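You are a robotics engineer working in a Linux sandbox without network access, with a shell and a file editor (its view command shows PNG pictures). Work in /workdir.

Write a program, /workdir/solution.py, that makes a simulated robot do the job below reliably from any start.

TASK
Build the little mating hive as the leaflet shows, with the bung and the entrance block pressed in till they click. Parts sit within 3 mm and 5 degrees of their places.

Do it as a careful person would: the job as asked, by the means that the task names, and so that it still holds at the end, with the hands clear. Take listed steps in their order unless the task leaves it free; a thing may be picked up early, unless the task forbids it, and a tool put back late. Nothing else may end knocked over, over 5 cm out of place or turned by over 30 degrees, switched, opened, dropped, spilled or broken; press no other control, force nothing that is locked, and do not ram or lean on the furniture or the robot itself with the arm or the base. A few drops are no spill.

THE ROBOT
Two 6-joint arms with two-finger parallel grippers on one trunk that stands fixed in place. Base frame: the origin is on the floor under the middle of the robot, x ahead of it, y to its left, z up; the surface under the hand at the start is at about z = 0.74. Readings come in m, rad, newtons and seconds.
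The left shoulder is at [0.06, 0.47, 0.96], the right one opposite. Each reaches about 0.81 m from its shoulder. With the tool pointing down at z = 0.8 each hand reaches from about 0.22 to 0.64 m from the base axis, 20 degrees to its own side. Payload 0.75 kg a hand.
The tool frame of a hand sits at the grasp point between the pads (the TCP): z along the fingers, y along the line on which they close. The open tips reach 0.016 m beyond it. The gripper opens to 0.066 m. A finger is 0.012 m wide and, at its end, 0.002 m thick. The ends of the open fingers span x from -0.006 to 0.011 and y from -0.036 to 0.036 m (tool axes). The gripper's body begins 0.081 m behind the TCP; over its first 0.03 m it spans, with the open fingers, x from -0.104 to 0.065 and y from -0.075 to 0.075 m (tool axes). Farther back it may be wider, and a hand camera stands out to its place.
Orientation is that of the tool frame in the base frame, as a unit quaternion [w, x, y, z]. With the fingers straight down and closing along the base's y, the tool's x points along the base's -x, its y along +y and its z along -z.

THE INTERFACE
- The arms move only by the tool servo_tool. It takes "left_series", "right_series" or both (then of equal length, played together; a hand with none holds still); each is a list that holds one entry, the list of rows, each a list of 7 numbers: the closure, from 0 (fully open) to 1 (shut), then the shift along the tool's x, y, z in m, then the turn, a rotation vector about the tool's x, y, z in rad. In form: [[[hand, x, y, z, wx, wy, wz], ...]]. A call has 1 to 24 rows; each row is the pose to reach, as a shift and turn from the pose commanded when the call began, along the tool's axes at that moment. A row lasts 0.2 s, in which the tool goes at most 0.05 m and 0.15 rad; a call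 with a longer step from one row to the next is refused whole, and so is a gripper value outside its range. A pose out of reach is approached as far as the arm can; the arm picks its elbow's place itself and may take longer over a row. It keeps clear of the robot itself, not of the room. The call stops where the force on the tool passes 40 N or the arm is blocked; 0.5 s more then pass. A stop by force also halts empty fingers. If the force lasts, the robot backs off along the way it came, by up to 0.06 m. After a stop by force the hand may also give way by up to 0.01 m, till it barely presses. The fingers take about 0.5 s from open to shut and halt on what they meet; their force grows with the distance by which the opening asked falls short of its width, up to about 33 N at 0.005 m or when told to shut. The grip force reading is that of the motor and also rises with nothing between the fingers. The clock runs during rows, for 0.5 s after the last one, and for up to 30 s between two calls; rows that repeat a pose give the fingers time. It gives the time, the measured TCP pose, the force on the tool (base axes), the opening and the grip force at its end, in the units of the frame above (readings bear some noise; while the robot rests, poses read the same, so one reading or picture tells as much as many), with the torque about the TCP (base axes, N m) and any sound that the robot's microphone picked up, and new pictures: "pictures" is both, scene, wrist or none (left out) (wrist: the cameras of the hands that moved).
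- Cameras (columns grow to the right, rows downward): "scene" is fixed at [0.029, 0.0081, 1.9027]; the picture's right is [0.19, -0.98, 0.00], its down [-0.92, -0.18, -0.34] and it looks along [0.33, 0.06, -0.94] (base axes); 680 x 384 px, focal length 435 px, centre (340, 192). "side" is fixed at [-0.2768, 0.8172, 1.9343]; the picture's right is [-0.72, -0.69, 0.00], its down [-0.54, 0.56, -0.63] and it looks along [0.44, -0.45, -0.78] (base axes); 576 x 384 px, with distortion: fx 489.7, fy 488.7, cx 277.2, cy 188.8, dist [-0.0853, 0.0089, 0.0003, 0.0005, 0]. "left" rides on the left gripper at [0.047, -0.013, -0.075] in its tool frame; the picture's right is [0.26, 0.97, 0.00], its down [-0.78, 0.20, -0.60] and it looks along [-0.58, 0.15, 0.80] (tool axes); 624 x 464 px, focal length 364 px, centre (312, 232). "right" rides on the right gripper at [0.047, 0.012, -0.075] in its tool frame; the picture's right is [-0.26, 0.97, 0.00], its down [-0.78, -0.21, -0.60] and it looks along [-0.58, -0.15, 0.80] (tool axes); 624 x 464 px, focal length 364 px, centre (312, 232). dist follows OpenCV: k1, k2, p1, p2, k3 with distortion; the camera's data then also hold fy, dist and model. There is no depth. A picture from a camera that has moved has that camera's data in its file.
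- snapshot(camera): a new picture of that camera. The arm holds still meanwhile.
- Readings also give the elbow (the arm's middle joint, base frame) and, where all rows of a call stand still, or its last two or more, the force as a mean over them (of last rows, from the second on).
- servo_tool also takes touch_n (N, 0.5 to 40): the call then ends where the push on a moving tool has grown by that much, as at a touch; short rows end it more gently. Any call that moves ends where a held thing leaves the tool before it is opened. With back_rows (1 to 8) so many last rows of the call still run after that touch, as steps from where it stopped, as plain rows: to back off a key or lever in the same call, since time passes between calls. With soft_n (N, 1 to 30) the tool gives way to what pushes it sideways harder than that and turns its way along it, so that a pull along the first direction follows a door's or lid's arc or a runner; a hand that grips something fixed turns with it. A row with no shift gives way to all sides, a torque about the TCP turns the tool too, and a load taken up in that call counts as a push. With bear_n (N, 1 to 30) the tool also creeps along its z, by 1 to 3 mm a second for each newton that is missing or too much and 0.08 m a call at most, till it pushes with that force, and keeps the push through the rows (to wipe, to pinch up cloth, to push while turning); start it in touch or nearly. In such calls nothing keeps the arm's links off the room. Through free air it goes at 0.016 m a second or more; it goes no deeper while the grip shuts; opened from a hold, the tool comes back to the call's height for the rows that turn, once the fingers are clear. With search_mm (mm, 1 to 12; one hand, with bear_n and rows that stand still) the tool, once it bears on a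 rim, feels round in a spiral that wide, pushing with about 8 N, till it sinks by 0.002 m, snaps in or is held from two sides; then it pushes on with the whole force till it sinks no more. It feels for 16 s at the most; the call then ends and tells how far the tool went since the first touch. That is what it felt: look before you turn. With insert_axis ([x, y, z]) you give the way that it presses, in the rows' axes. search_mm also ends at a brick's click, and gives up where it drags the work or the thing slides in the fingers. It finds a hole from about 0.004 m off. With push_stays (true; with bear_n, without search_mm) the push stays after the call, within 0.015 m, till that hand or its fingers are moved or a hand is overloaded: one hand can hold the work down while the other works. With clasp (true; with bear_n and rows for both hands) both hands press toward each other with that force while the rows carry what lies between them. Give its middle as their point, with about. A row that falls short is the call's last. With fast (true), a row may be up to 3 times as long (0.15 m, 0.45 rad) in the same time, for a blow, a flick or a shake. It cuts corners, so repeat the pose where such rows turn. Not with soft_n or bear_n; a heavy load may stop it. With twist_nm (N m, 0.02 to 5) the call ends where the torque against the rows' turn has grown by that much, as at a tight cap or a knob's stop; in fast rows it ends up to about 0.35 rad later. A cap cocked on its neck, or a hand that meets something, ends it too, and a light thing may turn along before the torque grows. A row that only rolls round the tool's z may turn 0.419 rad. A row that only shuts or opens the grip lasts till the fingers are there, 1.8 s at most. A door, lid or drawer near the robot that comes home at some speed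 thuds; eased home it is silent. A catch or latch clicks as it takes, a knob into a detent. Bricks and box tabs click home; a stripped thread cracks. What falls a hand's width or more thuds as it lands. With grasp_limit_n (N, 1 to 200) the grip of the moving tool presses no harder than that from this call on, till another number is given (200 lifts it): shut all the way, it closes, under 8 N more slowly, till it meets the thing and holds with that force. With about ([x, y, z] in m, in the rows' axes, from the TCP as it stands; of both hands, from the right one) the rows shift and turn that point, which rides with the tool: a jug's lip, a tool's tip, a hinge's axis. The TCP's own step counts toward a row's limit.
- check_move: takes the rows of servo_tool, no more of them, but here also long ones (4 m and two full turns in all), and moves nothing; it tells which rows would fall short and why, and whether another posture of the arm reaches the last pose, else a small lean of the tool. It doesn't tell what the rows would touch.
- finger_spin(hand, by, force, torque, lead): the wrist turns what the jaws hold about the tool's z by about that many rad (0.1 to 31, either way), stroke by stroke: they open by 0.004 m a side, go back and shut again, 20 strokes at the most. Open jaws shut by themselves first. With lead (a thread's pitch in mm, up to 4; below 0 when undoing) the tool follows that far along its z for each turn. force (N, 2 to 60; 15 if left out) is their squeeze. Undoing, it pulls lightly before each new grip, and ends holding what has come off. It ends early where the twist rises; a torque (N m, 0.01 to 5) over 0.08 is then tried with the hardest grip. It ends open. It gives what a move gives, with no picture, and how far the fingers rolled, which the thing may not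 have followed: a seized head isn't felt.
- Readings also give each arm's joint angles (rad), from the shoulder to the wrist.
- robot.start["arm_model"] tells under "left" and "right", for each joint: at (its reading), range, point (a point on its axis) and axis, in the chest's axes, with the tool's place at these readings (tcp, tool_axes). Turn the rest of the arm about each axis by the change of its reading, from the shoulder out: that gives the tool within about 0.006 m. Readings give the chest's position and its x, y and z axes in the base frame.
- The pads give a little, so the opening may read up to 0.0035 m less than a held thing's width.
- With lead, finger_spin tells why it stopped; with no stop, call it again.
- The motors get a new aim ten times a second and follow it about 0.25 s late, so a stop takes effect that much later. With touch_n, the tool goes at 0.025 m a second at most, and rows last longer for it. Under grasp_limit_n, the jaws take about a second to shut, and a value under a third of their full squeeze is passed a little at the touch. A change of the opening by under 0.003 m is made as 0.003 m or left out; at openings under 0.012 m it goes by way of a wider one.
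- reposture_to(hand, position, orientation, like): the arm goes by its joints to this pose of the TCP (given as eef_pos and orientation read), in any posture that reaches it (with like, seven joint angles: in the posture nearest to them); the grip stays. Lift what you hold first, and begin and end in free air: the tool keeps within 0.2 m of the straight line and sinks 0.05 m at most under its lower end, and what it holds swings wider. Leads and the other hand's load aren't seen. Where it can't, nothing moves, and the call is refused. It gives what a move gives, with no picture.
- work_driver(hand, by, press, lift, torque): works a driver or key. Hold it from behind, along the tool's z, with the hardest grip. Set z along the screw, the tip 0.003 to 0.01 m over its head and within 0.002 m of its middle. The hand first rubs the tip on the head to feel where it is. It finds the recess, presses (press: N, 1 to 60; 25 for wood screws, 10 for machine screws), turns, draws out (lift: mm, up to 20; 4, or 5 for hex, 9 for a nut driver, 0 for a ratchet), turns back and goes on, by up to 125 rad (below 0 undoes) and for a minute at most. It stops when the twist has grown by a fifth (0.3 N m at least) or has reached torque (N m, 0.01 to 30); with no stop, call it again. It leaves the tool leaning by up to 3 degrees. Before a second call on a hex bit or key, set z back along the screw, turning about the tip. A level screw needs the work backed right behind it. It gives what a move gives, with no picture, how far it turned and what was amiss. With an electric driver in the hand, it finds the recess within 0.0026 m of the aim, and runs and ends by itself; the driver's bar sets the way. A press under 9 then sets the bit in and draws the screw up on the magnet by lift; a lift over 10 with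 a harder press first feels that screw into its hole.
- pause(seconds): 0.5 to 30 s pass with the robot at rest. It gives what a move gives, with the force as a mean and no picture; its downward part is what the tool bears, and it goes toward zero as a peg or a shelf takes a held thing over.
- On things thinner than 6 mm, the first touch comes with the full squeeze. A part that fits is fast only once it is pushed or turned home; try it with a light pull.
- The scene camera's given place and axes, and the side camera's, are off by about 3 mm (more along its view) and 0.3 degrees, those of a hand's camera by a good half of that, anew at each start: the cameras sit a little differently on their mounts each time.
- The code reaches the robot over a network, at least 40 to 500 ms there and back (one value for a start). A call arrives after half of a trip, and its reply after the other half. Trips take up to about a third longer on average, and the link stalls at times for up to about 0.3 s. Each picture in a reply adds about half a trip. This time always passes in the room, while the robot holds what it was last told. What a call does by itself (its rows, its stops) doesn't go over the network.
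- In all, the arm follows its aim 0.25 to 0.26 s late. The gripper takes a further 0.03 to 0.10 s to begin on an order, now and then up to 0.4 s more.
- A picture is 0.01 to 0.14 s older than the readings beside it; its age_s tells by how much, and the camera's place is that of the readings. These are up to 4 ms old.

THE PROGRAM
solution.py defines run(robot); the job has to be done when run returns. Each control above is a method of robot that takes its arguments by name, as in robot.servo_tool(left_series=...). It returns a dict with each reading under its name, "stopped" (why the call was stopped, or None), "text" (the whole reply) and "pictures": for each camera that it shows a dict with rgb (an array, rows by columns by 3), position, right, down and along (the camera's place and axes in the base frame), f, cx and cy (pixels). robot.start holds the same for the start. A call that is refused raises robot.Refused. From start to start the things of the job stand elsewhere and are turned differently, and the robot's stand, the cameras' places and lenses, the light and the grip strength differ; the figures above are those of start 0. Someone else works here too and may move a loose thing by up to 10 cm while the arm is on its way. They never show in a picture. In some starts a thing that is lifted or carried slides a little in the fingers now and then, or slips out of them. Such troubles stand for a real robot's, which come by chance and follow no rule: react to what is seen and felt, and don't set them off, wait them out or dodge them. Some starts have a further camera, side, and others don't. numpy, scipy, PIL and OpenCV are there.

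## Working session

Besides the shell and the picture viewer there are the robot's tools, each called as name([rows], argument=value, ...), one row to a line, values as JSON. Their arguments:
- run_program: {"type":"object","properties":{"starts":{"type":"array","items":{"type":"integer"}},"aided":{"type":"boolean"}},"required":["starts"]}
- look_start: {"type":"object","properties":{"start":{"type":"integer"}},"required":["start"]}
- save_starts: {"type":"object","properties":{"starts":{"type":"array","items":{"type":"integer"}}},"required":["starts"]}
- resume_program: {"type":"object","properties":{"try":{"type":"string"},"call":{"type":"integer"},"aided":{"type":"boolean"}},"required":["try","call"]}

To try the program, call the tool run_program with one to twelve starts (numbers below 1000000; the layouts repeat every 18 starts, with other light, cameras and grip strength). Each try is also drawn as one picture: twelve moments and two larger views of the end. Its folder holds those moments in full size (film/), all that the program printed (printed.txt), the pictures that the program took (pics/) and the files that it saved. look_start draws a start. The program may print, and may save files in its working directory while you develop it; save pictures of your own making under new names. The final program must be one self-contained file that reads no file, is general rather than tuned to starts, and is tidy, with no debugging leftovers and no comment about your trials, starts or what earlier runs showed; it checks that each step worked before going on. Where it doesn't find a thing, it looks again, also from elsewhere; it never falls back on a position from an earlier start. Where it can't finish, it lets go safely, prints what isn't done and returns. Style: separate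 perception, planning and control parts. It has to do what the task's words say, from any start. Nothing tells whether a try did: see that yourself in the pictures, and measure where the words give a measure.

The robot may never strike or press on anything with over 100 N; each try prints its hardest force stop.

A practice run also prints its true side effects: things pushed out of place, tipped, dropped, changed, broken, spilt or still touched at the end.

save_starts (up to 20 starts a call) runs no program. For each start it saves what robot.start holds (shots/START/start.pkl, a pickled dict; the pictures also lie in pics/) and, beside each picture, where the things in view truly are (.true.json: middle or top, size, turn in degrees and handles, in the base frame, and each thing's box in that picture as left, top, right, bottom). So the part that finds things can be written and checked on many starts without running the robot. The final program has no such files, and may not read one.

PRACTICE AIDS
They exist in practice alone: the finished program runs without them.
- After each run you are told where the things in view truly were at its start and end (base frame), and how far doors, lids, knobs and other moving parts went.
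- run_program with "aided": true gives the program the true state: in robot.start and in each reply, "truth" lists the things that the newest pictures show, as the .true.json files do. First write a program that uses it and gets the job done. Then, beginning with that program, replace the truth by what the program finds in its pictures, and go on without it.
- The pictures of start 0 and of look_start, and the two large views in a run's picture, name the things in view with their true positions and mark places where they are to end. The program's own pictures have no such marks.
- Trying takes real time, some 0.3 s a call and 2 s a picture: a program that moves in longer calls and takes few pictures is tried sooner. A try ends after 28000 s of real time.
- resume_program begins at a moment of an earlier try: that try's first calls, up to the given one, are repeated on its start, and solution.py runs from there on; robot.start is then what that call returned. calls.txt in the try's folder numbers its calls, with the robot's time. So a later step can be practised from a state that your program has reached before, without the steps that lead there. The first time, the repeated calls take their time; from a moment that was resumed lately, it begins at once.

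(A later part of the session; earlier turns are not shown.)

```bash
cd /workdir; wc -l dev/src/*.py; cat dev/src/47_rescue.py
```

```text
   104 dev/src/10_geometry.py
   254 dev/src/20_models.py
   453 dev/src/30_perception.py
   188 dev/src/35_survey.py
   144 dev/src/40_planning.py
   427 dev/src/45_plans.py
   160 dev/src/47_rescue.py
   226 dev/src/50_control.py
   272 dev/src/60_lookout.py
   202 dev/src/62_handling.py
   348 dev/src/64_fitting.py
   192 dev/src/66_job.py
  2970 total
# Where the pads bear, in the tool frame.
PAD_POINTS = np.array([(x, 0, z) for x in (-2, 3, 8) for z in (6, 10, 14)]) / 1000


def pinch(shape, tools, reach):
    """For tool poses on a shape: its width between the pads, how far along y its middle is, and the pads' share on it."""
    enter, leave = ray_spans(apply(tools, PAD_POINTS), tools[..., None, :3, 1], shape.body)
    hit = (enter < leave) & (enter < reach) & (leave > -reach)
    near, far = np.where(hit, enter, reach).min(-1), np.where(hit, leave, -reach).max(-1)
    low, high = near.min(-1), far.max(-1)
    share = np.minimum((near < low[..., None] + 0.001).mean(-1), (far > high[..., None] - 0.001).mean(-1))
    return high - low, (high + low) / 2, share


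def slid_guesses(shape, tool, width):
    """The poses in the hand to which a part may have slid and swung from a grip, if the fingers now hold some width."""
    slides, swings = np.meshgrid([0, -0.01, -0.018, 0.01], [0, -0.35, 0.35, -0.7, 0.7, -1.05, 1.05, -1.4, 1.4])
    tools = tool @ shift(z=slides.ravel()) @ PAD @ turn(1, swings.ravel()) @ inverse(PAD)
    widths, middles, _ = pinch(shape, tools, 0.03)
    return inverse(tools @ shift(y=middles))[np.abs(widths - width - 0.001) < 0.004]


class AnyGrips:
    """All the ways to hold a kind of part, the usual ones first.

    For each: the tool's pose, the width held, where along the fingers the part begins, and a cost.
    """

    def __init__(self, kind):
        self.shape, self.usual = SHAPES[kind], GRIPS[kind]
        tools = np.concatenate([self._around(box, axis) for box in self.shape.body for axis in range(3)
                                if np.ptp(box[axis]) < 0.05 and np.ptp(box, axis=1).max() > 0.02])
        widths, middles, shares = pinch(self.shape, tools, 0.03)
        tools = tools @ shift(y=middles)
        keep = (widths > 0.002) & (widths < 0.052) & (shares > 0.2) & (self._edges(tools) > -0.012)
        keep[keep] = [box_distance(apply(tool, skin(gripper_boxes(width + 0.01), 0.012)), self.shape.body).min() > 0.001
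                      for tool, width in zip(tools[keep], widths[keep])]
        levers = np.linalg.norm((inverse(self.shape.middle) @ tools @ PAD)[:, :3, 3], axis=1)
        costs = 1 - shares + (levers / 0.07) ** 2 + 1.5 * tightness(TIP[2, 3] - self._edges(tools), 0.003, 0.02)
        self.tools = np.r_[self.usual.tools, tools[keep]]
        self.widths = np.r_[np.full(len(self.usual.tools), self.usual.width), widths[keep]]
        self.costs = np.r_[self.usual.costs, costs[keep]]
        self.edges = self._edges(self.tools)

    @staticmethod
    def _around(box, axis):
        """Tool poses that close on a box along an axis, from all sides and to three depths."""
        size = np.ptp(box, axis=1)
        inset = np.where(np.arange(3) == axis, size / 2, np.minimum(size / 2, 0.011))
        pads = np.unique(skin((box + np.outer(inset, [1, -1]))[None], 0.04).round(5), axis=0)
        heading, flip, deeper = (a.ravel() for a in np.meshgrid(np.arange(16) * np.pi / 8, [0, np.pi], [-4, 0, 5]))
        return (shift(*pads.T)[:, None] @ pose(np.roll(np.eye(3), axis - 1, 0)) @ turn(1, heading)
                @ turn(2, flip) @ mm(z=deeper) @ inverse(PAD)).reshape(-1, 4, 4)

    def _edges(self, tools):
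        enter, leave = ray_spans(apply(tools, [PAD[:3, 3] * [1, 1, 0]])[:, 0], tools[:, :3, 2], self.shape.body)
        return np.where(enter < leave, enter, PAD[2, 3]).min(1)

    def pair_costs(self):
        return pair_costs(self.tools, self.usual.tools, self.usual.opening)


any_grips = functools.cache(AnyGrips)


def lets_stand(thing, tools):
    """For tool poses in a part's frame: whether a hand that holds it so can stand it on the table."""
    lowest = apply(tools, skin(HAND_BOXES, 0.2))[..., 2].min(-1) - thing.shape.bounds[2, 0]
    return (tools[..., 2, 2] < -0.35) & (lowest > 0.012)


def is_usual_grip(world, thing):
    """Whether a part sits in a hand much as in one of its usual grips."""
    grips, held = GRIPS[thing.kind], world.relative(thing.parent, thing)
    off = difference(held @ PAD, grips.tools[grips.nearest(held)] @ PAD)
    return np.linalg.norm(off[:3]) < 0.012 and np.linalg.norm(off[3:]) < 0.6


def is_well_held(world, thing):
    """Whether the left hand holds a part so that it can be fitted."""
    left, floor = world.hands['left'], world.pose(world['floor'])
    if thing.parent is not left or not is_usual_grip(world, thing):
        return False
    cost = effort(left.kin, floor @ places_of(thing) @ world.relative(left, thing), GATES[thing.kind][0] + 0.02)
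    has_room = thing.name in SLOTS or not is_cramped(world, thing)
    return has_room and cost.min() < fitting_costs(left.kin, thing, floor).min() + 6


def holding_costs(world, hand, thing):
    """For each of any grips, what it costs to have a hand hold a part so and to get on from there."""
    grips, left = any_grips(thing.kind), world.hands['left']
    fitting = np.minimum(fitting_costs(left.kin, thing, world.pose(world['floor'])), 50)
    fitting -= fitting.min()
    if hand is left:
        onward = np.minimum(np.r_[fitting, np.full(len(grips.tools) - len(fitting), np.inf)], 7 + grips.costs)
    else:
        onward = grips.costs + np.minimum(3 + (grips.pair_costs + fitting).min(1), 10)
    stands = lets_stand(thing, grips.tools) & (thing.name in Floorplan.MOVABLE)
    return np.where(stands, np.minimum(onward, 2 + grips.costs + grips.tools[:, 2, 2]), onward)


def plan_meeting(world, thing):
    """How a part can change hands: its pose there, and the number of the other hand's grip among any grips."""
    giver, taker, grips = thing.parent, world.other(thing.parent), any_grips(thing.kind)
    held, random = world.relative(giver, thing), np.random.default_rng(0)
    anyhow = pose(Rotation.from_quat(random.normal(size=(3000, 4))).as_matrix(),
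                  random.uniform((0.3, -0.12, 0.98), (0.46, 0.12, 1.08), (3000, 3))) @ inverse(thing.shape.middle)
    poses = np.r_[meeting_poses(thing), anyhow]
    giving = effort(giver.kin, poses @ held, 0.04) + 1.5 * (poses[:, 2, 2] < 1)
    poses, giving = poses[giving < 8], giving[giving < 8]
    giving += tightness(Room(world, giver, other_arm=False).tool_clearance(poses @ held), 0.025, 0.026)
    taking = holding_costs(world, taker, thing) + pair_costs(held[None], grips.tools, grips.usual.opening, 0.005)[0]
    some = np.argsort(taking)[:100]
    costs = taking[some, None] + giving + effort(taker.kin, poses @ grips.tools[some, None], 0.04)
    for k, i in cheapest(costs, 1000):
        room = Room(world, taker, [thing], grips.usual.opening, other_arm=False)
        room.obstacles += arm_boxes(giver, giver.kin.inverse(poses[i] @ held), giver.opening)[:2]
        if room.tool_clearance(poses[i] @ grips.tools[some[k]] @ shift(z=np.array([0, -0.05]))).min() > 0.02:
            return poses[i], some[k]
    raise Trouble(f'no place to pass the {thing.name} on')


def slanted_tools(grips, slant, at):
    """The tool poses and openings for grips that are come at on a slant, with one finger close to the part's edge.

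    A finger that gets under the part starts wide open, so that it scoops the edge up.
    """
    side, depths = np.sign(slant), TIP[2, 3] - grips.edges
    needed = grips.widths / np.cos(slant) + depths * abs(np.tan(slant)) + 0.012
    needed[side * (at @ grips.tools)[:, 2, 1] < -0.6] = FULL_OPENING
    openings = np.minimum(np.ceil(needed / 0.006) * 0.006, FULL_OPENING)
    tools = (grips.tools @ shift(y=side * grips.widths / 2, z=grips.edges) @ turn(0, -slant)
             @ shift(y=-side * (openings / 2 - 0.004), z=-grips.edges))
    return tools, openings


def plan_rescue(world, thing, hands):
    """The best way to get hold of a part however it lies.

    Returns the hand, the grip's number among any grips, the tool's pose in the part's frame, and the opening.
    """
    grips, at, plans = any_grips(thing.kind), world.pose(thing), []
    for hand, slant in itertools.product(hands, np.radians([0, -12, 12, -22, 22, -32, 32, -42, 42])):
        tools, openings = slanted_tools(grips, slant, at)
        costs = (holding_costs(world, hand, thing) + grips.costs + effort(hand.kin, at @ tools, 0.03)
                 + (slant / 0.35) ** 2 + world.random.uniform(0, 0.6, len(tools)))
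        costs[apply(at @ tools, skin(HAND_BOXES, 0.2))[..., 2].min(-1) < TABLE + 0.004] = np.inf
        for opening in np.unique(openings[costs < 25]):
            room = Room(world, hand, world.known(), opening, other_arm=False)
            room.obstacles += [(inverse(world.pose(other)), other.shape.body) for other in world.known()]
            some = np.nonzero((openings == opening) & (costs < 25))[0]
            gaps = [room.tool_clearance(at @ tools[some] @ shift(z=-back)) - 0.2 * back for back in (0, 0.02, 0.045)]
            total = costs[some] + 12 * tightness(np.min(gaps, axis=0), -0.006, 0.004) ** 2
            plans += [(total[k], hand, some[k], tools[some[k]], opening) for k, in cheapest(total, 1)]
    if not plans:
        raise Trouble(f'the {thing.name} lies where the fingers cannot get round it')
    return min(plans, key=lambda plan: plan[0])[1:]
```

```bash
cd /workdir; cat dev/src/40_planning.py
```

```text
# ============================================================ planning

class Trouble(Exception):
    """A step didn't go as planned; it may be tried again."""


PARKED = np.array([-0.9, -0.6, 2.2, 0.0, 1.5, 0.0])
READY = np.array([0.1, -0.75, 2.1, 0.0, 1.6, 0.0])


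def box_distance(points, boxes):
    """The distance from each point to the nearest box, below zero inside one."""
    beyond = np.abs(points[..., None, :] - boxes.mean(2)) - np.diff(boxes)[..., 0] / 2
    outside = np.sqrt((np.maximum(beyond, 0) ** 2).sum(-1))
    return (outside + np.minimum(beyond.max(-1), 0)).min(-1)


def arm_boxes(hand, q, opening):
    """An arm as obstacles: each is the way from the base into a frame, and boxes in that frame."""
    frames = hand.kin.frames(q)
    link = np.array([[(-0.045, 0.045), (-0.05, 0.05), (-0.03, 0.33)]])
    return [(inverse(frames[1]), link + [[(0, 0.05), (0, 0), (0, 0)]]),
            (inverse(frames[3]), link), (inverse(frames[6]), gripper_boxes(opening))]


class Room:
    """What one arm has to keep clear of."""

    FAR = 0.05

    def __init__(self, world, hand, skip=(), opening=None, held=None, other_arm=True):
        self.kin = hand.kin
        riders = world.riders(hand)
        if held is None:
            held = [(thing, world.relative(thing, hand)) for thing in riders]
        self.points = np.concatenate([skin(gripper_boxes(hand.opening if opening is None else opening))]
                                     + [apply(at, thing.shape.skin) for thing, at in held])
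        self.obstacles = [(np.eye(4), ROBOT_BOXES)] + [(np.eye(4), box[None]) for box in world.keep_out]
        for thing in world.known():
            if thing not in riders and thing not in skip:
                self.add(thing, world.pose(thing))
        if other_arm:
            other = world.other(hand)
            self.add_arm(other, world.joints(other), other.opening)

    def add(self, thing, at):
        self.obstacles.append((inverse(at), thing.shape.bulk))

    def add_arm(self, hand, q, opening):
        self.obstacles += arm_boxes(hand, q, opening)

    def clearance(self, q):
        """The gap to the nearest obstacle for each posture, FAR at the most."""
        frames = self.kin.frames(np.atleast_2d(q))
        forearm = apply(frames[3], [(0, 0, z) for z in np.linspace(0, 0.3, 7)])
        points = np.concatenate([apply(frames[6], self.points), forearm], 1)
        girth = np.r_[np.zeros(len(self.points)), np.full(7, 0.05)]
        gaps = np.minimum(points[..., 2] - TABLE - girth, self.FAR)
        cloud = np.array(list(itertools.product(*zip(points.min((0, 1)), points.max((0, 1))))))
        for back, boxes in self.obstacles:
            low, high, corners = boxes[..., 0].min(0), boxes[..., 1].max(0), apply(back, cloud)
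            if (corners.min(0) > high + 2 * self.FAR).any() or (corners.max(0) < low - 2 * self.FAR).any():
                continue
            local = apply(back, points)
            reach = (self.FAR + girth)[:, None]
            i, j = np.nonzero(((local > low - reach) & (local < high + reach)).all(-1))
            gaps[i, j] = np.minimum(gaps[i, j], box_distance(local[i, j], boxes) - girth[j])
        return gaps.min(1)

    def tool_clearance(self, tools):
        """The gap for each tool pose; none at all where the arm doesn't reach."""
        q = self.kin.inverse(tools)
        gaps, reached = np.full(q.shape[:-1], -1.0), ~np.isnan(q[..., 0])
        if reached.any():
            gaps[reached] = self.clearance(q[reached])
        return gaps

    def route(self, start, goal, random):
        """A clear way between two postures, as a list of postures."""
        up, down = self._column(start), self._column(goal)
        return [*up[1:], *self._link(up[-1], down[-1], random), *down[-2::-1]]

    def _column(self, q):
        """The postures from a tight one straight up to where there is room, if it gets no tighter on the way."""
        tools = shift(z=np.arange(0, 0.16, 0.01)) @ self.kin.forward(q)
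        gaps = self.tool_clearance(tools)
        count = np.argmax(gaps > 0.02) + 1
        column = self.kin.inverse(tools[:count])
        is_clear = gaps[:count].min() > gaps[0] - 0.003 and strain(column).max() < strain(q) + 3
        return column if is_clear else q[None]

    def _link(self, start, goal, random):
        ends = self.clearance([start, goal])
        raised = [np.clip(q + np.array([0, -1, 0.4, 0, 0.6, 0]) * back, self.kin.LOW, self.kin.HIGH)
                  for q in (start, goal) for back in (0.2, 0.45, 0.8)]
        lifted = [self.kin.inverse(shift(z=z) @ self.kin.forward(q))
                  for q in (start, goal) for z in (0.04, 0.1)]
        nodes = [start, goal] + raised + [q for q in lifted if not np.isnan(q[0])]
        for margin in (0.03, 0.02, 0.012):
            way = self._search(np.array(nodes), ends, margin)
            if way:
                return way
            share = random.uniform(-0.1, 1.1, (12, 6))
            nodes += list(np.clip(raised[1] + share * (raised[4] - raised[1]) + random.normal(0, 0.25, (12, 6)),
                                  self.kin.LOW + 0.2, self.kin.HIGH - 0.05))
        raise Trouble('no clear way for the arm')

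    def _search(self, nodes, ends, margin):
        """A* over straight joint moves. Close to its ends a way may be as tight as they are."""
        nodes = nodes[np.r_[True, True, self.clearance(nodes[2:]) > min(margin, ends.min())]]
        lengths = np.linalg.norm((nodes[:, None] - nodes) * JOINT_REACH, axis=2) + 0.03
        queue, done = [(0.0, 0.0, [0])], set()
        while queue:
            _, cost, way = heapq.heappop(queue)
            last = way[-1]
            if last in done:
                continue
            if len(way) > 1:
                q = np.linspace(nodes[way[-2]], nodes[last], int(lengths[way[-2], last] / 0.02) + 3)
                away = np.linalg.norm((q[:, None] - nodes[:2]) * JOINT_REACH, axis=2)
                needed = np.minimum(margin, (ends - 0.003 + 0.15 * away).min(1))
                if any((self.clearance(q[k::3]) < needed[k::3]).any() for k in range(3)):
                    continue
            if last == 1:
                return list(nodes[way[1:]])
            done.add(last)
            for k in set(range(len(nodes))) - done:
                total = cost + lengths[last, k]
                heapq.heappush(queue, (total + lengths[k, 1], total, way + [k]))
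        return None


JOINT_REACH = np.array([0.5, 0.5, 0.4, 0.25, 0.25, 0.12])


def strain(q):
    """How awkward a posture is: a stretched elbow, a straight wrist, a joint near its end."""
    cost = (6 * np.maximum(1.25 - q[..., 2], 0) ** 2 + 40 * np.maximum(0.8 - q[..., 2], 0) ** 2
            + 30 * np.maximum(0.45 - q[..., 4], 0) ** 2 + 30 * np.maximum(q[..., 4] - 1.9, 0) ** 2
            + 30 * np.maximum(q[..., 2] - 2.7, 0) ** 2 + 30 * np.maximum(np.abs(q[..., 5]) - 2.6, 0) ** 2
            + np.maximum(np.abs(q[..., 3]) - 1.3, 0) ** 2)
    return np.where(np.isnan(cost), np.inf, cost)
```

```bash
cd /workdir; cat dev/src/62_handling.py; cat dev/src/66_job.py
```

```text
class Unseen(Trouble):
    """The fingers hold a part, but the cameras cannot tell how."""


class Handling:
    """Takes parts up, passes them on and sets them down."""

    def __init__(self, rig, lookout):
        self.rig, self.world, self.lookout = rig, rig.world, lookout

    def reach(self, arm, thing, tool, opening, look):
        """Brings the open fingers round a thing, checking on it from just above."""
        back = shift(z=-0.045)
        arm.prepare(opening)
        arm.travel(arm.solve(self.world.pose(thing) @ tool @ back))
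        for _ in range(3):
            look()
            off = np.linalg.norm(arm.error(self.world.pose(thing) @ tool @ back)[:3])
            if off > 0.03:
                raise Trouble(f'the {thing.name} has moved')
            if off < 0.005:
                break
            arm.straight(self.world.pose(thing) @ tool @ back)
        goal = self.world.pose(thing) @ tool
        arm.straight(goal @ shift(z=-0.03), 0.01)
        arm.settle(goal @ shift(z=-0.03), 0.0015, tries=2)
        arm.straight(goal, 0.01)
        arm.settle(goal, 0.0015, tries=2)
        if arm.is_pressing:
            self.rig.relax([arm])
        if np.linalg.norm(arm.error(goal)[:3]) > 0.007:
            raise Trouble(f'the fingers do not get round the {thing.name}')

    def reach_down(self, arm, thing, tool):
        """Reaches for a thing that stands on the table or on another."""
        def look():
            if not self.lookout.confirm(thing, [self.rig.picture(arm.hand.name)]):
                raise Trouble(f'the {thing.name} is not under the hand')

        self.reach(arm, thing, tool, GRIPS[thing.kind].opening, look)

    @staticmethod
    def shut_on(arm, thing, width, askew=False, limit=200):
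        arm.grip(0, grasp_limit_n=limit)
        if not width - 0.0045 < arm.hand.opening < width + (0.012 if askew else 0.003):
            raise Trouble(f'the fingers have missed the {thing.name}')
        thing.grip_width = width

    def take_hold(self, arm, thing, grip, width, askew=False, limit=200):
        """Shuts the fingers and takes the thing to be held in the given grip."""
        self.shut_on(arm, thing, width, askew, limit)
        off = to_vector(inverse(grip @ PAD) @ self.world.relative(arm.hand, thing) @ PAD) * [1, 0, 1, 0, 1, 0]
        pad = grip @ PAD @ from_vector(off)
        self.world.put(thing, arm.hand, PAD @ inverse(pad), GRIPPED * (2 if askew else 1), pad)

    def loosen(self, thing, share):
        """Allows for a held part having moved in the fingers."""
        self.world.doubt(thing, GRIPPED * share, self.world.relative(thing.parent, thing) @ PAD)

    @staticmethod
    def has_slipped(thing):
        return thing.parent.opening < 0.0015

    def check_held(self, thing, pictures):
        """Finds how a part sits in the fingers now."""
        world, hand = self.world, thing.parent
        if self.has_slipped(thing):
            raise Trouble(f'the {thing.name} has slipped from the fingers')
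        held, spread = world.relative(thing, hand), GRIPPED * [3, 1, 3, 1.5, 3, 1.5]
        swung = PAD @ turn(1, np.array([0, -0.15, 0.15, -0.35, 0.35])) @ inverse(PAD) @ held
        slid = slid_guesses(thing.shape, inverse(held), hand.opening)
        has_stayed = hand.opening > thing.grip_width - 0.0045

        def search(guesses, unanimous):
            return world.search([thing], pictures, hand, guesses, spread, inverse(held) @ PAD, unanimous=unanimous)

        for unanimous in (True, False)[:len(pictures)] if has_stayed else ():
            if world.fit([thing], pictures, unanimous=unanimous) or search(swung, unanimous):
                return
        if search(slid, True):
            thing.grip_width = hand.opening + 0.001
        elif not (has_stayed and world.fit([thing], pictures, 0.6)):
            raise Unseen(f'the {thing.name} is not seen in the fingers')

    def ease_out(self, arm, thing, tool, grip):
        """Lifts a part with the hand tipped: the grip stays light till the part has swung into line."""
        at, slotted, clear = self.world.pose(thing), thing.parent is self.world['rack'], arm.pose[2, 3] + 0.026
        self.take_hold(arm, thing, grip, GRIPS[thing.kind].width, askew=True, limit=10)
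        if slotted:
            pad, wrist = (grip @ PAD)[:3, 3], arm.kin.HAND + PAD[2, 3]
            foot, lean = shift(*pad[:2]), to_vector(tool @ inverse(grip)) * [0, 0, 0, 1, 1, 1]
            leaning = shift(z=0.012) @ foot @ from_vector(lean * wrist / (wrist + pad[2])) @ inverse(foot)
            arm.straight(at @ leaning @ grip, 0.003, free=False)
        arm.lift((0.016 if slotted else 0.028) * self.world.pose(thing)[:3, 2], 0.004, 0.008)
        for _ in range(2):
            if arm.pose[2, 3] < clear - 0.003:
                arm.lift([0, 0, clear + 0.002 - arm.pose[2, 3]], step=0.008)
        arm.grip(0, grasp_limit_n=200)

    def pick(self, arm, thing, number, tool):
        """Lifts a part clear of its support, in the grip of this number."""
        world, grip = self.world, GRIPS[thing.kind].tools[number]
        self.reach_down(arm, thing, tool)
        rise = 0.03 if thing.parent is None else 0.14 if thing.parent.kind == 'floor' else 0.11
        if thing.parent is world['rack']:
            for wall in set(world.riders(thing.parent)) - {thing}:
                world.doubt(wall, JOLTED)
        if np.allclose(tool, grip):
            self.take_hold(arm, thing, grip, GRIPS[thing.kind].width)
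            arm.lift([0, 0, 0.028], 0.015, 0.008)
        else:
            self.ease_out(arm, thing, tool, grip)
        arm.lift((rise - 0.028) * world.pose(thing)[:3, 2])
        self.check_held(thing, [self.rig.picture(arm.hand.name)])

    def scoop_up(self, arm, thing, number, tool, opening):
        """Lifts a part that lies anyhow, in the one of any grips that has this number."""
        grips, name = any_grips(thing.kind), arm.hand.name
        self.reach(arm, thing, tool, opening, lambda: self.world.fit([thing], [self.rig.picture(name)]))
        self.take_hold(arm, thing, grips.tools[number], grips.widths[number], askew=True)
        arm.lift([0, 0, 0.03], 0.015, 0.005)
        arm.lift([0, 0, 0.09], step=0.01)
        self.loosen(thing, 2)
        self.check_held(thing, [self.rig.picture(name)])

    def let_go(self, arm, thing, support, at, spread, gap=0.012):
        """Opens the fingers, leaves the thing on its support, and draws back."""
        self.world.put(thing, support, at, spread)
        with contextlib.suppress(Stopped):
            self.rig.relax([arm])
        arm.grip(thing.grip_width + gap)
        arm.lift(-0.05 * arm.pose[:3, 2], 0.03)

    def set_down(self, arm, thing, at):
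        def tool(rise):
            return shift(z=rise) @ at @ self.world.relative(arm.hand, thing)

        arm.travel(arm.solve(tool(0.035)))
        with contextlib.suppress(Unseen):
            self.check_held(thing, [self.rig.picture(arm.hand.name)])
        with contextlib.suppress(Stopped):
            arm.straight(tool(0.008), 0.01)
            arm.straight(tool(-0.003), 0.005, free=False)
        now = self.world.pose(thing)
        self.let_go(arm, thing, None, shift(*now[:2, 3], at[2, 3]) @ turn(2, yaw_of(now)), 0.5 * LYING)

    def hold_out(self, giver, taker, thing):
        """Takes a part to where the other hand can get at it, and returns the number of that hand's grip."""
        at, number = plan_meeting(self.world, thing)
        posture = giver.solve(at @ self.world.relative(giver.hand, thing))
        self.make_way(taker, giver, posture)
        giver.travel(posture)
        self.loosen(thing, 0.5)
        return number

    def pass_on(self, thing):
        """One hand gives the part that it holds to the other, which first has a good look at an unusual grip."""
        def look():
            self.check_held(thing, [self.rig.picture(name) for name in HANDS])

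        world, grips = self.world, any_grips(thing.kind)
        taker, giver = sorted(self.rig.arms.values(), key=lambda arm: arm.hand is thing.parent)
        if not is_usual_grip(world, thing):
            self.hold_out(giver, taker, thing)
            at, thinnest = world.pose(thing), np.ptp(thing.shape.bounds, axis=1).argmin()
            self.lookout.view(taker, apply(at, thing.shape.corners), 0.26, 0.7, face=at[:3, thinnest])
            self.loosen(thing, 2)
            look()
        number, given = self.hold_out(giver, taker, thing), thing.grip_width
        self.reach(taker, thing, grips.tools[number], grips.widths[number] + 0.014, look)
        self.take_hold(taker, thing, grips.tools[number], grips.widths[number])
        self.loosen(thing, 1)
        giver.grip(given + 0.024)
        giver.lift(-0.06 * giver.pose[:3, 2], 0.03)

    def make_way(self, arm, mover, posture):
        """Draws an arm back if the other one needs its place."""
        room = Room(self.world, arm.hand)
        room.add_arm(mover.hand, posture, mover.hand.opening)
        for thing in self.world.riders(mover.hand):
            room.add(thing, mover.kin.forward(posture) @ self.world.relative(thing, mover.hand))
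        if room.clearance(arm.q)[0] < 0.04:
            arm.travel(READY)

    def get_clear(self, arm):
        """Takes a hand away from whatever it was at, and notes if it has lost its part."""
        world = self.world
        for thing in world.riders(arm.hand):
            arm.grip(0, grasp_limit_n=200)
            if self.has_slipped(thing):
                world.forget(thing)
            else:
                self.loosen(thing, 1)
                foot = apply(world.pose(thing), thing.shape.skin)[:, 2].min()
                rise = plan_rise(world, arm.hand, max(TABLE + 0.155 - foot, 0.01))
                return arm.lift([0, 0, rise + 0.001], step=0.01)
        arm.grip(arm.hand.opening + 0.01)
        room = Room(world, arm.hand)
        if room.clearance(arm.q)[0] < 0.02:
            arm.lift(plan_retreat(room, arm.pose))


class Job:
    """Goes through the leaflet. Each step starts from what is known, so it can be taken up again."""

    PASSED_ON = ('excluder', 'frame', 'roof')
    TRIES = 8

    def __init__(self, robot):
        self.world = World()
        self.rig = Rig(robot, self.world)
        self.left, self.right = self.rig.arms.values()
        self.lookout = Lookout(self.rig)
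        self.handling = Handling(self.rig, self.lookout)
        self.floor = self.world['floor']
        self.plan, self.station_cost = Floorplan(self.world), 0.0

    def is_done(self, thing):
        if thing.kind in ('block', 'bung'):
            return thing.clicked and thing.parent is self.floor
        return thing.parent is self.floor and misfit(thing, self.world.relative(thing, self.floor)) < 1

    def to_do(self):
        return [self.world[name] for name in PLACES if not self.is_done(self.world[name])]

    def park_part(self, thing, way):
        """Sets a part down out of the floor's way, where the left hand can take it as it needs to."""
        arm = self.rig.arms[plan_parking(self.world, thing, way)[0].name]
        self.lookout.locate(thing, arm)
        hand, number, tool, at = plan_parking(self.world, thing, way)
        if hand is arm.hand:
            self.handling.pick(arm, thing, number, tool)
            self.handling.set_down(arm, thing, at)

    def put_back(self):
        """Sets down whatever the hands hold."""
        world = self.world
        for thing in [thing for hand in world.hands.values() for thing in world.riders(hand)]:
            for _ in range(2):
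                if not lets_stand(thing, world.relative(thing.parent, thing)):
                    self.handling.pass_on(thing)
            self.handling.set_down(self.rig.arms[thing.parent.name], thing, plan_setting_down(world, thing))

    def rescue(self, thing):
        """Takes up a part that none of the usual grips gets at, with whichever hand can."""
        arm = self.rig.arms[plan_rescue(self.world, thing, self.world.hands.values())[0].name]
        self.lookout.locate(thing, arm)
        self.handling.scoop_up(arm, thing, *plan_rescue(self.world, thing, [arm.hand])[1:])

    def drag(self, way):
        """Draws the floor some way over the table, by one of its posts."""
        world, arm, floor = self.world, self.left, self.floor
        self.lookout.clear_for(arm)
        tool, poses = plan_stroke(world, way)
        self.handling.reach_down(arm, floor, tool)
        self.handling.shut_on(arm, floor, GRIPS['floor'].width)
        start, held = world.pose(floor), world.relative(floor, arm.hand)
        corners = np.r_[start[None], poses] @ inverse(held)
        with contextlib.suppress(Stopped):
            arm.follow(arm.solve(np.concatenate([line(a, b) for a, b in zip(corners, corners[1:])])), 0.008, False, 3)
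        at = arm.pose @ held
        at = on_table(*at[:2, 3], yaw_of(at))
        self.handling.let_go(arm, floor, None, at, LYING, FULL_OPENING)
        self.lookout.view_thing(arm, floor)
        post = shift(*(tool @ PAD)[:2, 3])
        lag = np.sign(wrap(yaw_of(start) - yaw_of(at))) * np.radians([4, 12, -4, 20, 28, -12])
        guesses = at @ post @ turn(2, lag) @ inverse(post)
        if not world.search(self.lookout.group(floor), [self.rig.picture('left')], None, guesses, LYING, post):
            self.lookout.locate(floor, arm)

    def bring_floor(self):
        """Clears the way and draws the floor to its station."""
        world = self.world
        self.put_back()
        for name in self.plan.MOVABLE:
            if world[name].local is None:
                self.lookout.find_fallen(world[name])
            if world[name].parent is None and world.is_toppled(world[name]):
                self.rescue(world[name])
                self.put_back()
        for _ in range(16):
            self.lookout.glance()
            way, gain = self.plan.plan()
            arrived = gain < 0.45
            if arrived:
                way = world.pose(self.floor)[None]
            in_way = [thing for thing in self.plan.movable() if is_in_way(world, thing, way, 0 if arrived else 0.014)
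                      or not arrived and is_awkward(world, thing, way[-1])]
            if in_way:
                self.park_part(in_way[0], way)
            elif arrived:
                break
            else:
                self.drag(way)
        self.station_cost = self.plan.work_cost(world.pose(self.floor))

    def take(self, thing):
        """Picks a part up: with the left hand if it can take it as its place asks, or else with the right."""
        world, station = self.world, self.world.pose(self.floor)
        if world.is_toppled(thing):
            return self.rescue(thing)
        for _ in range(3):
            if thing in self.plan.movable() and is_awkward(world, thing, station):
                self.park_part(thing, station[None])
        onward = {self.left: fitting_costs(self.left.kin, thing, station)}
        if thing.kind in self.PASSED_ON:
            onward[self.right] = passing_costs(world, thing) + 0.3 * GRIPS[thing.kind].costs
        arm = min(onward, key=lambda arm: (picking_costs(world, arm.hand, thing)[0] + onward[arm]).min())
        self.lookout.locate(thing, arm)
        costs, tools = picking_costs(world, arm.hand, thing)
        for number, in cheapest(costs + onward[arm], 1):
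            return self.handling.pick(arm, thing, number, tools[number])
        self.rescue(thing)

    def fetch(self, thing):
        """Gets a part into the left hand, held as its place asks."""
        for _ in range(7):
            if is_well_held(self.world, thing):
                return
            if not isinstance(thing.parent, Hand):
                self.take(thing)
            elif thing.name in self.plan.MOVABLE and lets_stand(thing, self.world.relative(thing.parent, thing)):
                self.put_back()
            else:
                self.handling.pass_on(thing)
        raise Trouble(f'the left hand gets no good hold of the {thing.name}')

    def build(self, thing):
        """Gets a part from wherever it is into its place."""
        world = self.world
        if thing.local is None:
            self.lookout.find_fallen(thing)
        if self.is_done(thing):
            return
        method = {'block': BlockFitting, 'bung': BungFitting}.get(thing.kind, Fitting)
        sticks = thing.parent is self.floor and method is not Fitting and method(self, thing).has_entered()
        if not (isinstance(thing.parent, Hand) or sticks):
            self.lookout.glance()
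            is_open = world['crown'].parent is not self.floor
            if is_open and self.plan.work_cost(world.pose(self.floor)) > self.station_cost + 2:
                self.bring_floor()
        if not sticks:
            self.fetch(thing)
        method(self, thing).fit()
        if not self.is_done(thing):
            raise Trouble(f'the {thing.name} is not in its place')

    def recover(self, thoroughly):
        """Gets the hands clear after trouble and, if asked, looks over the whole table again."""
        arms = sorted(self.rig.arms.values(), key=lambda arm: len(self.world.riders(arm.hand)))
        for count, arm in enumerate(2 * arms):
            if count < len(arms):
                with contextlib.suppress(Trouble):
                    self.handling.get_clear(arm)
            with contextlib.suppress(Trouble):
                arm.withdraw(READY)
        if thoroughly and self.floor.local is not None:
            with contextlib.suppress(Trouble):
                self.lookout.park()
                self.lookout.glance()
                self.lookout.calibrate(0.15)

    def attempt(self, step, *arguments):
        for count in range(self.TRIES):
            try:
                return step(*arguments)
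            except Trouble as trouble:
                print(f'{trouble}.')
                self.recover(thoroughly=count % 2 == 1)
        raise Trouble('it has been tried often enough')

    def work(self):
        self.attempt(self.lookout.first_survey)
        self.attempt(self.bring_floor)
        for _ in range(len(LEAFLET) + 3):
            if self.to_do():
                self.attempt(self.build, self.to_do()[0])

    def finish(self):
        """Leaves the hands empty and clear, and tells how the job stands."""
        for step in (self.put_back, self.lookout.park):
            with contextlib.suppress(Trouble):
                step()
        left_over = ', '.join(thing.name for thing in self.to_do())
        print(f'Not done: {left_over}.' if left_over else 'The hive is built.')


def run(robot):
    job = Job(robot)
    try:
        job.work()
    except Trouble as trouble:
        print(f'Stopping: {trouble}.')
    job.finish()
```

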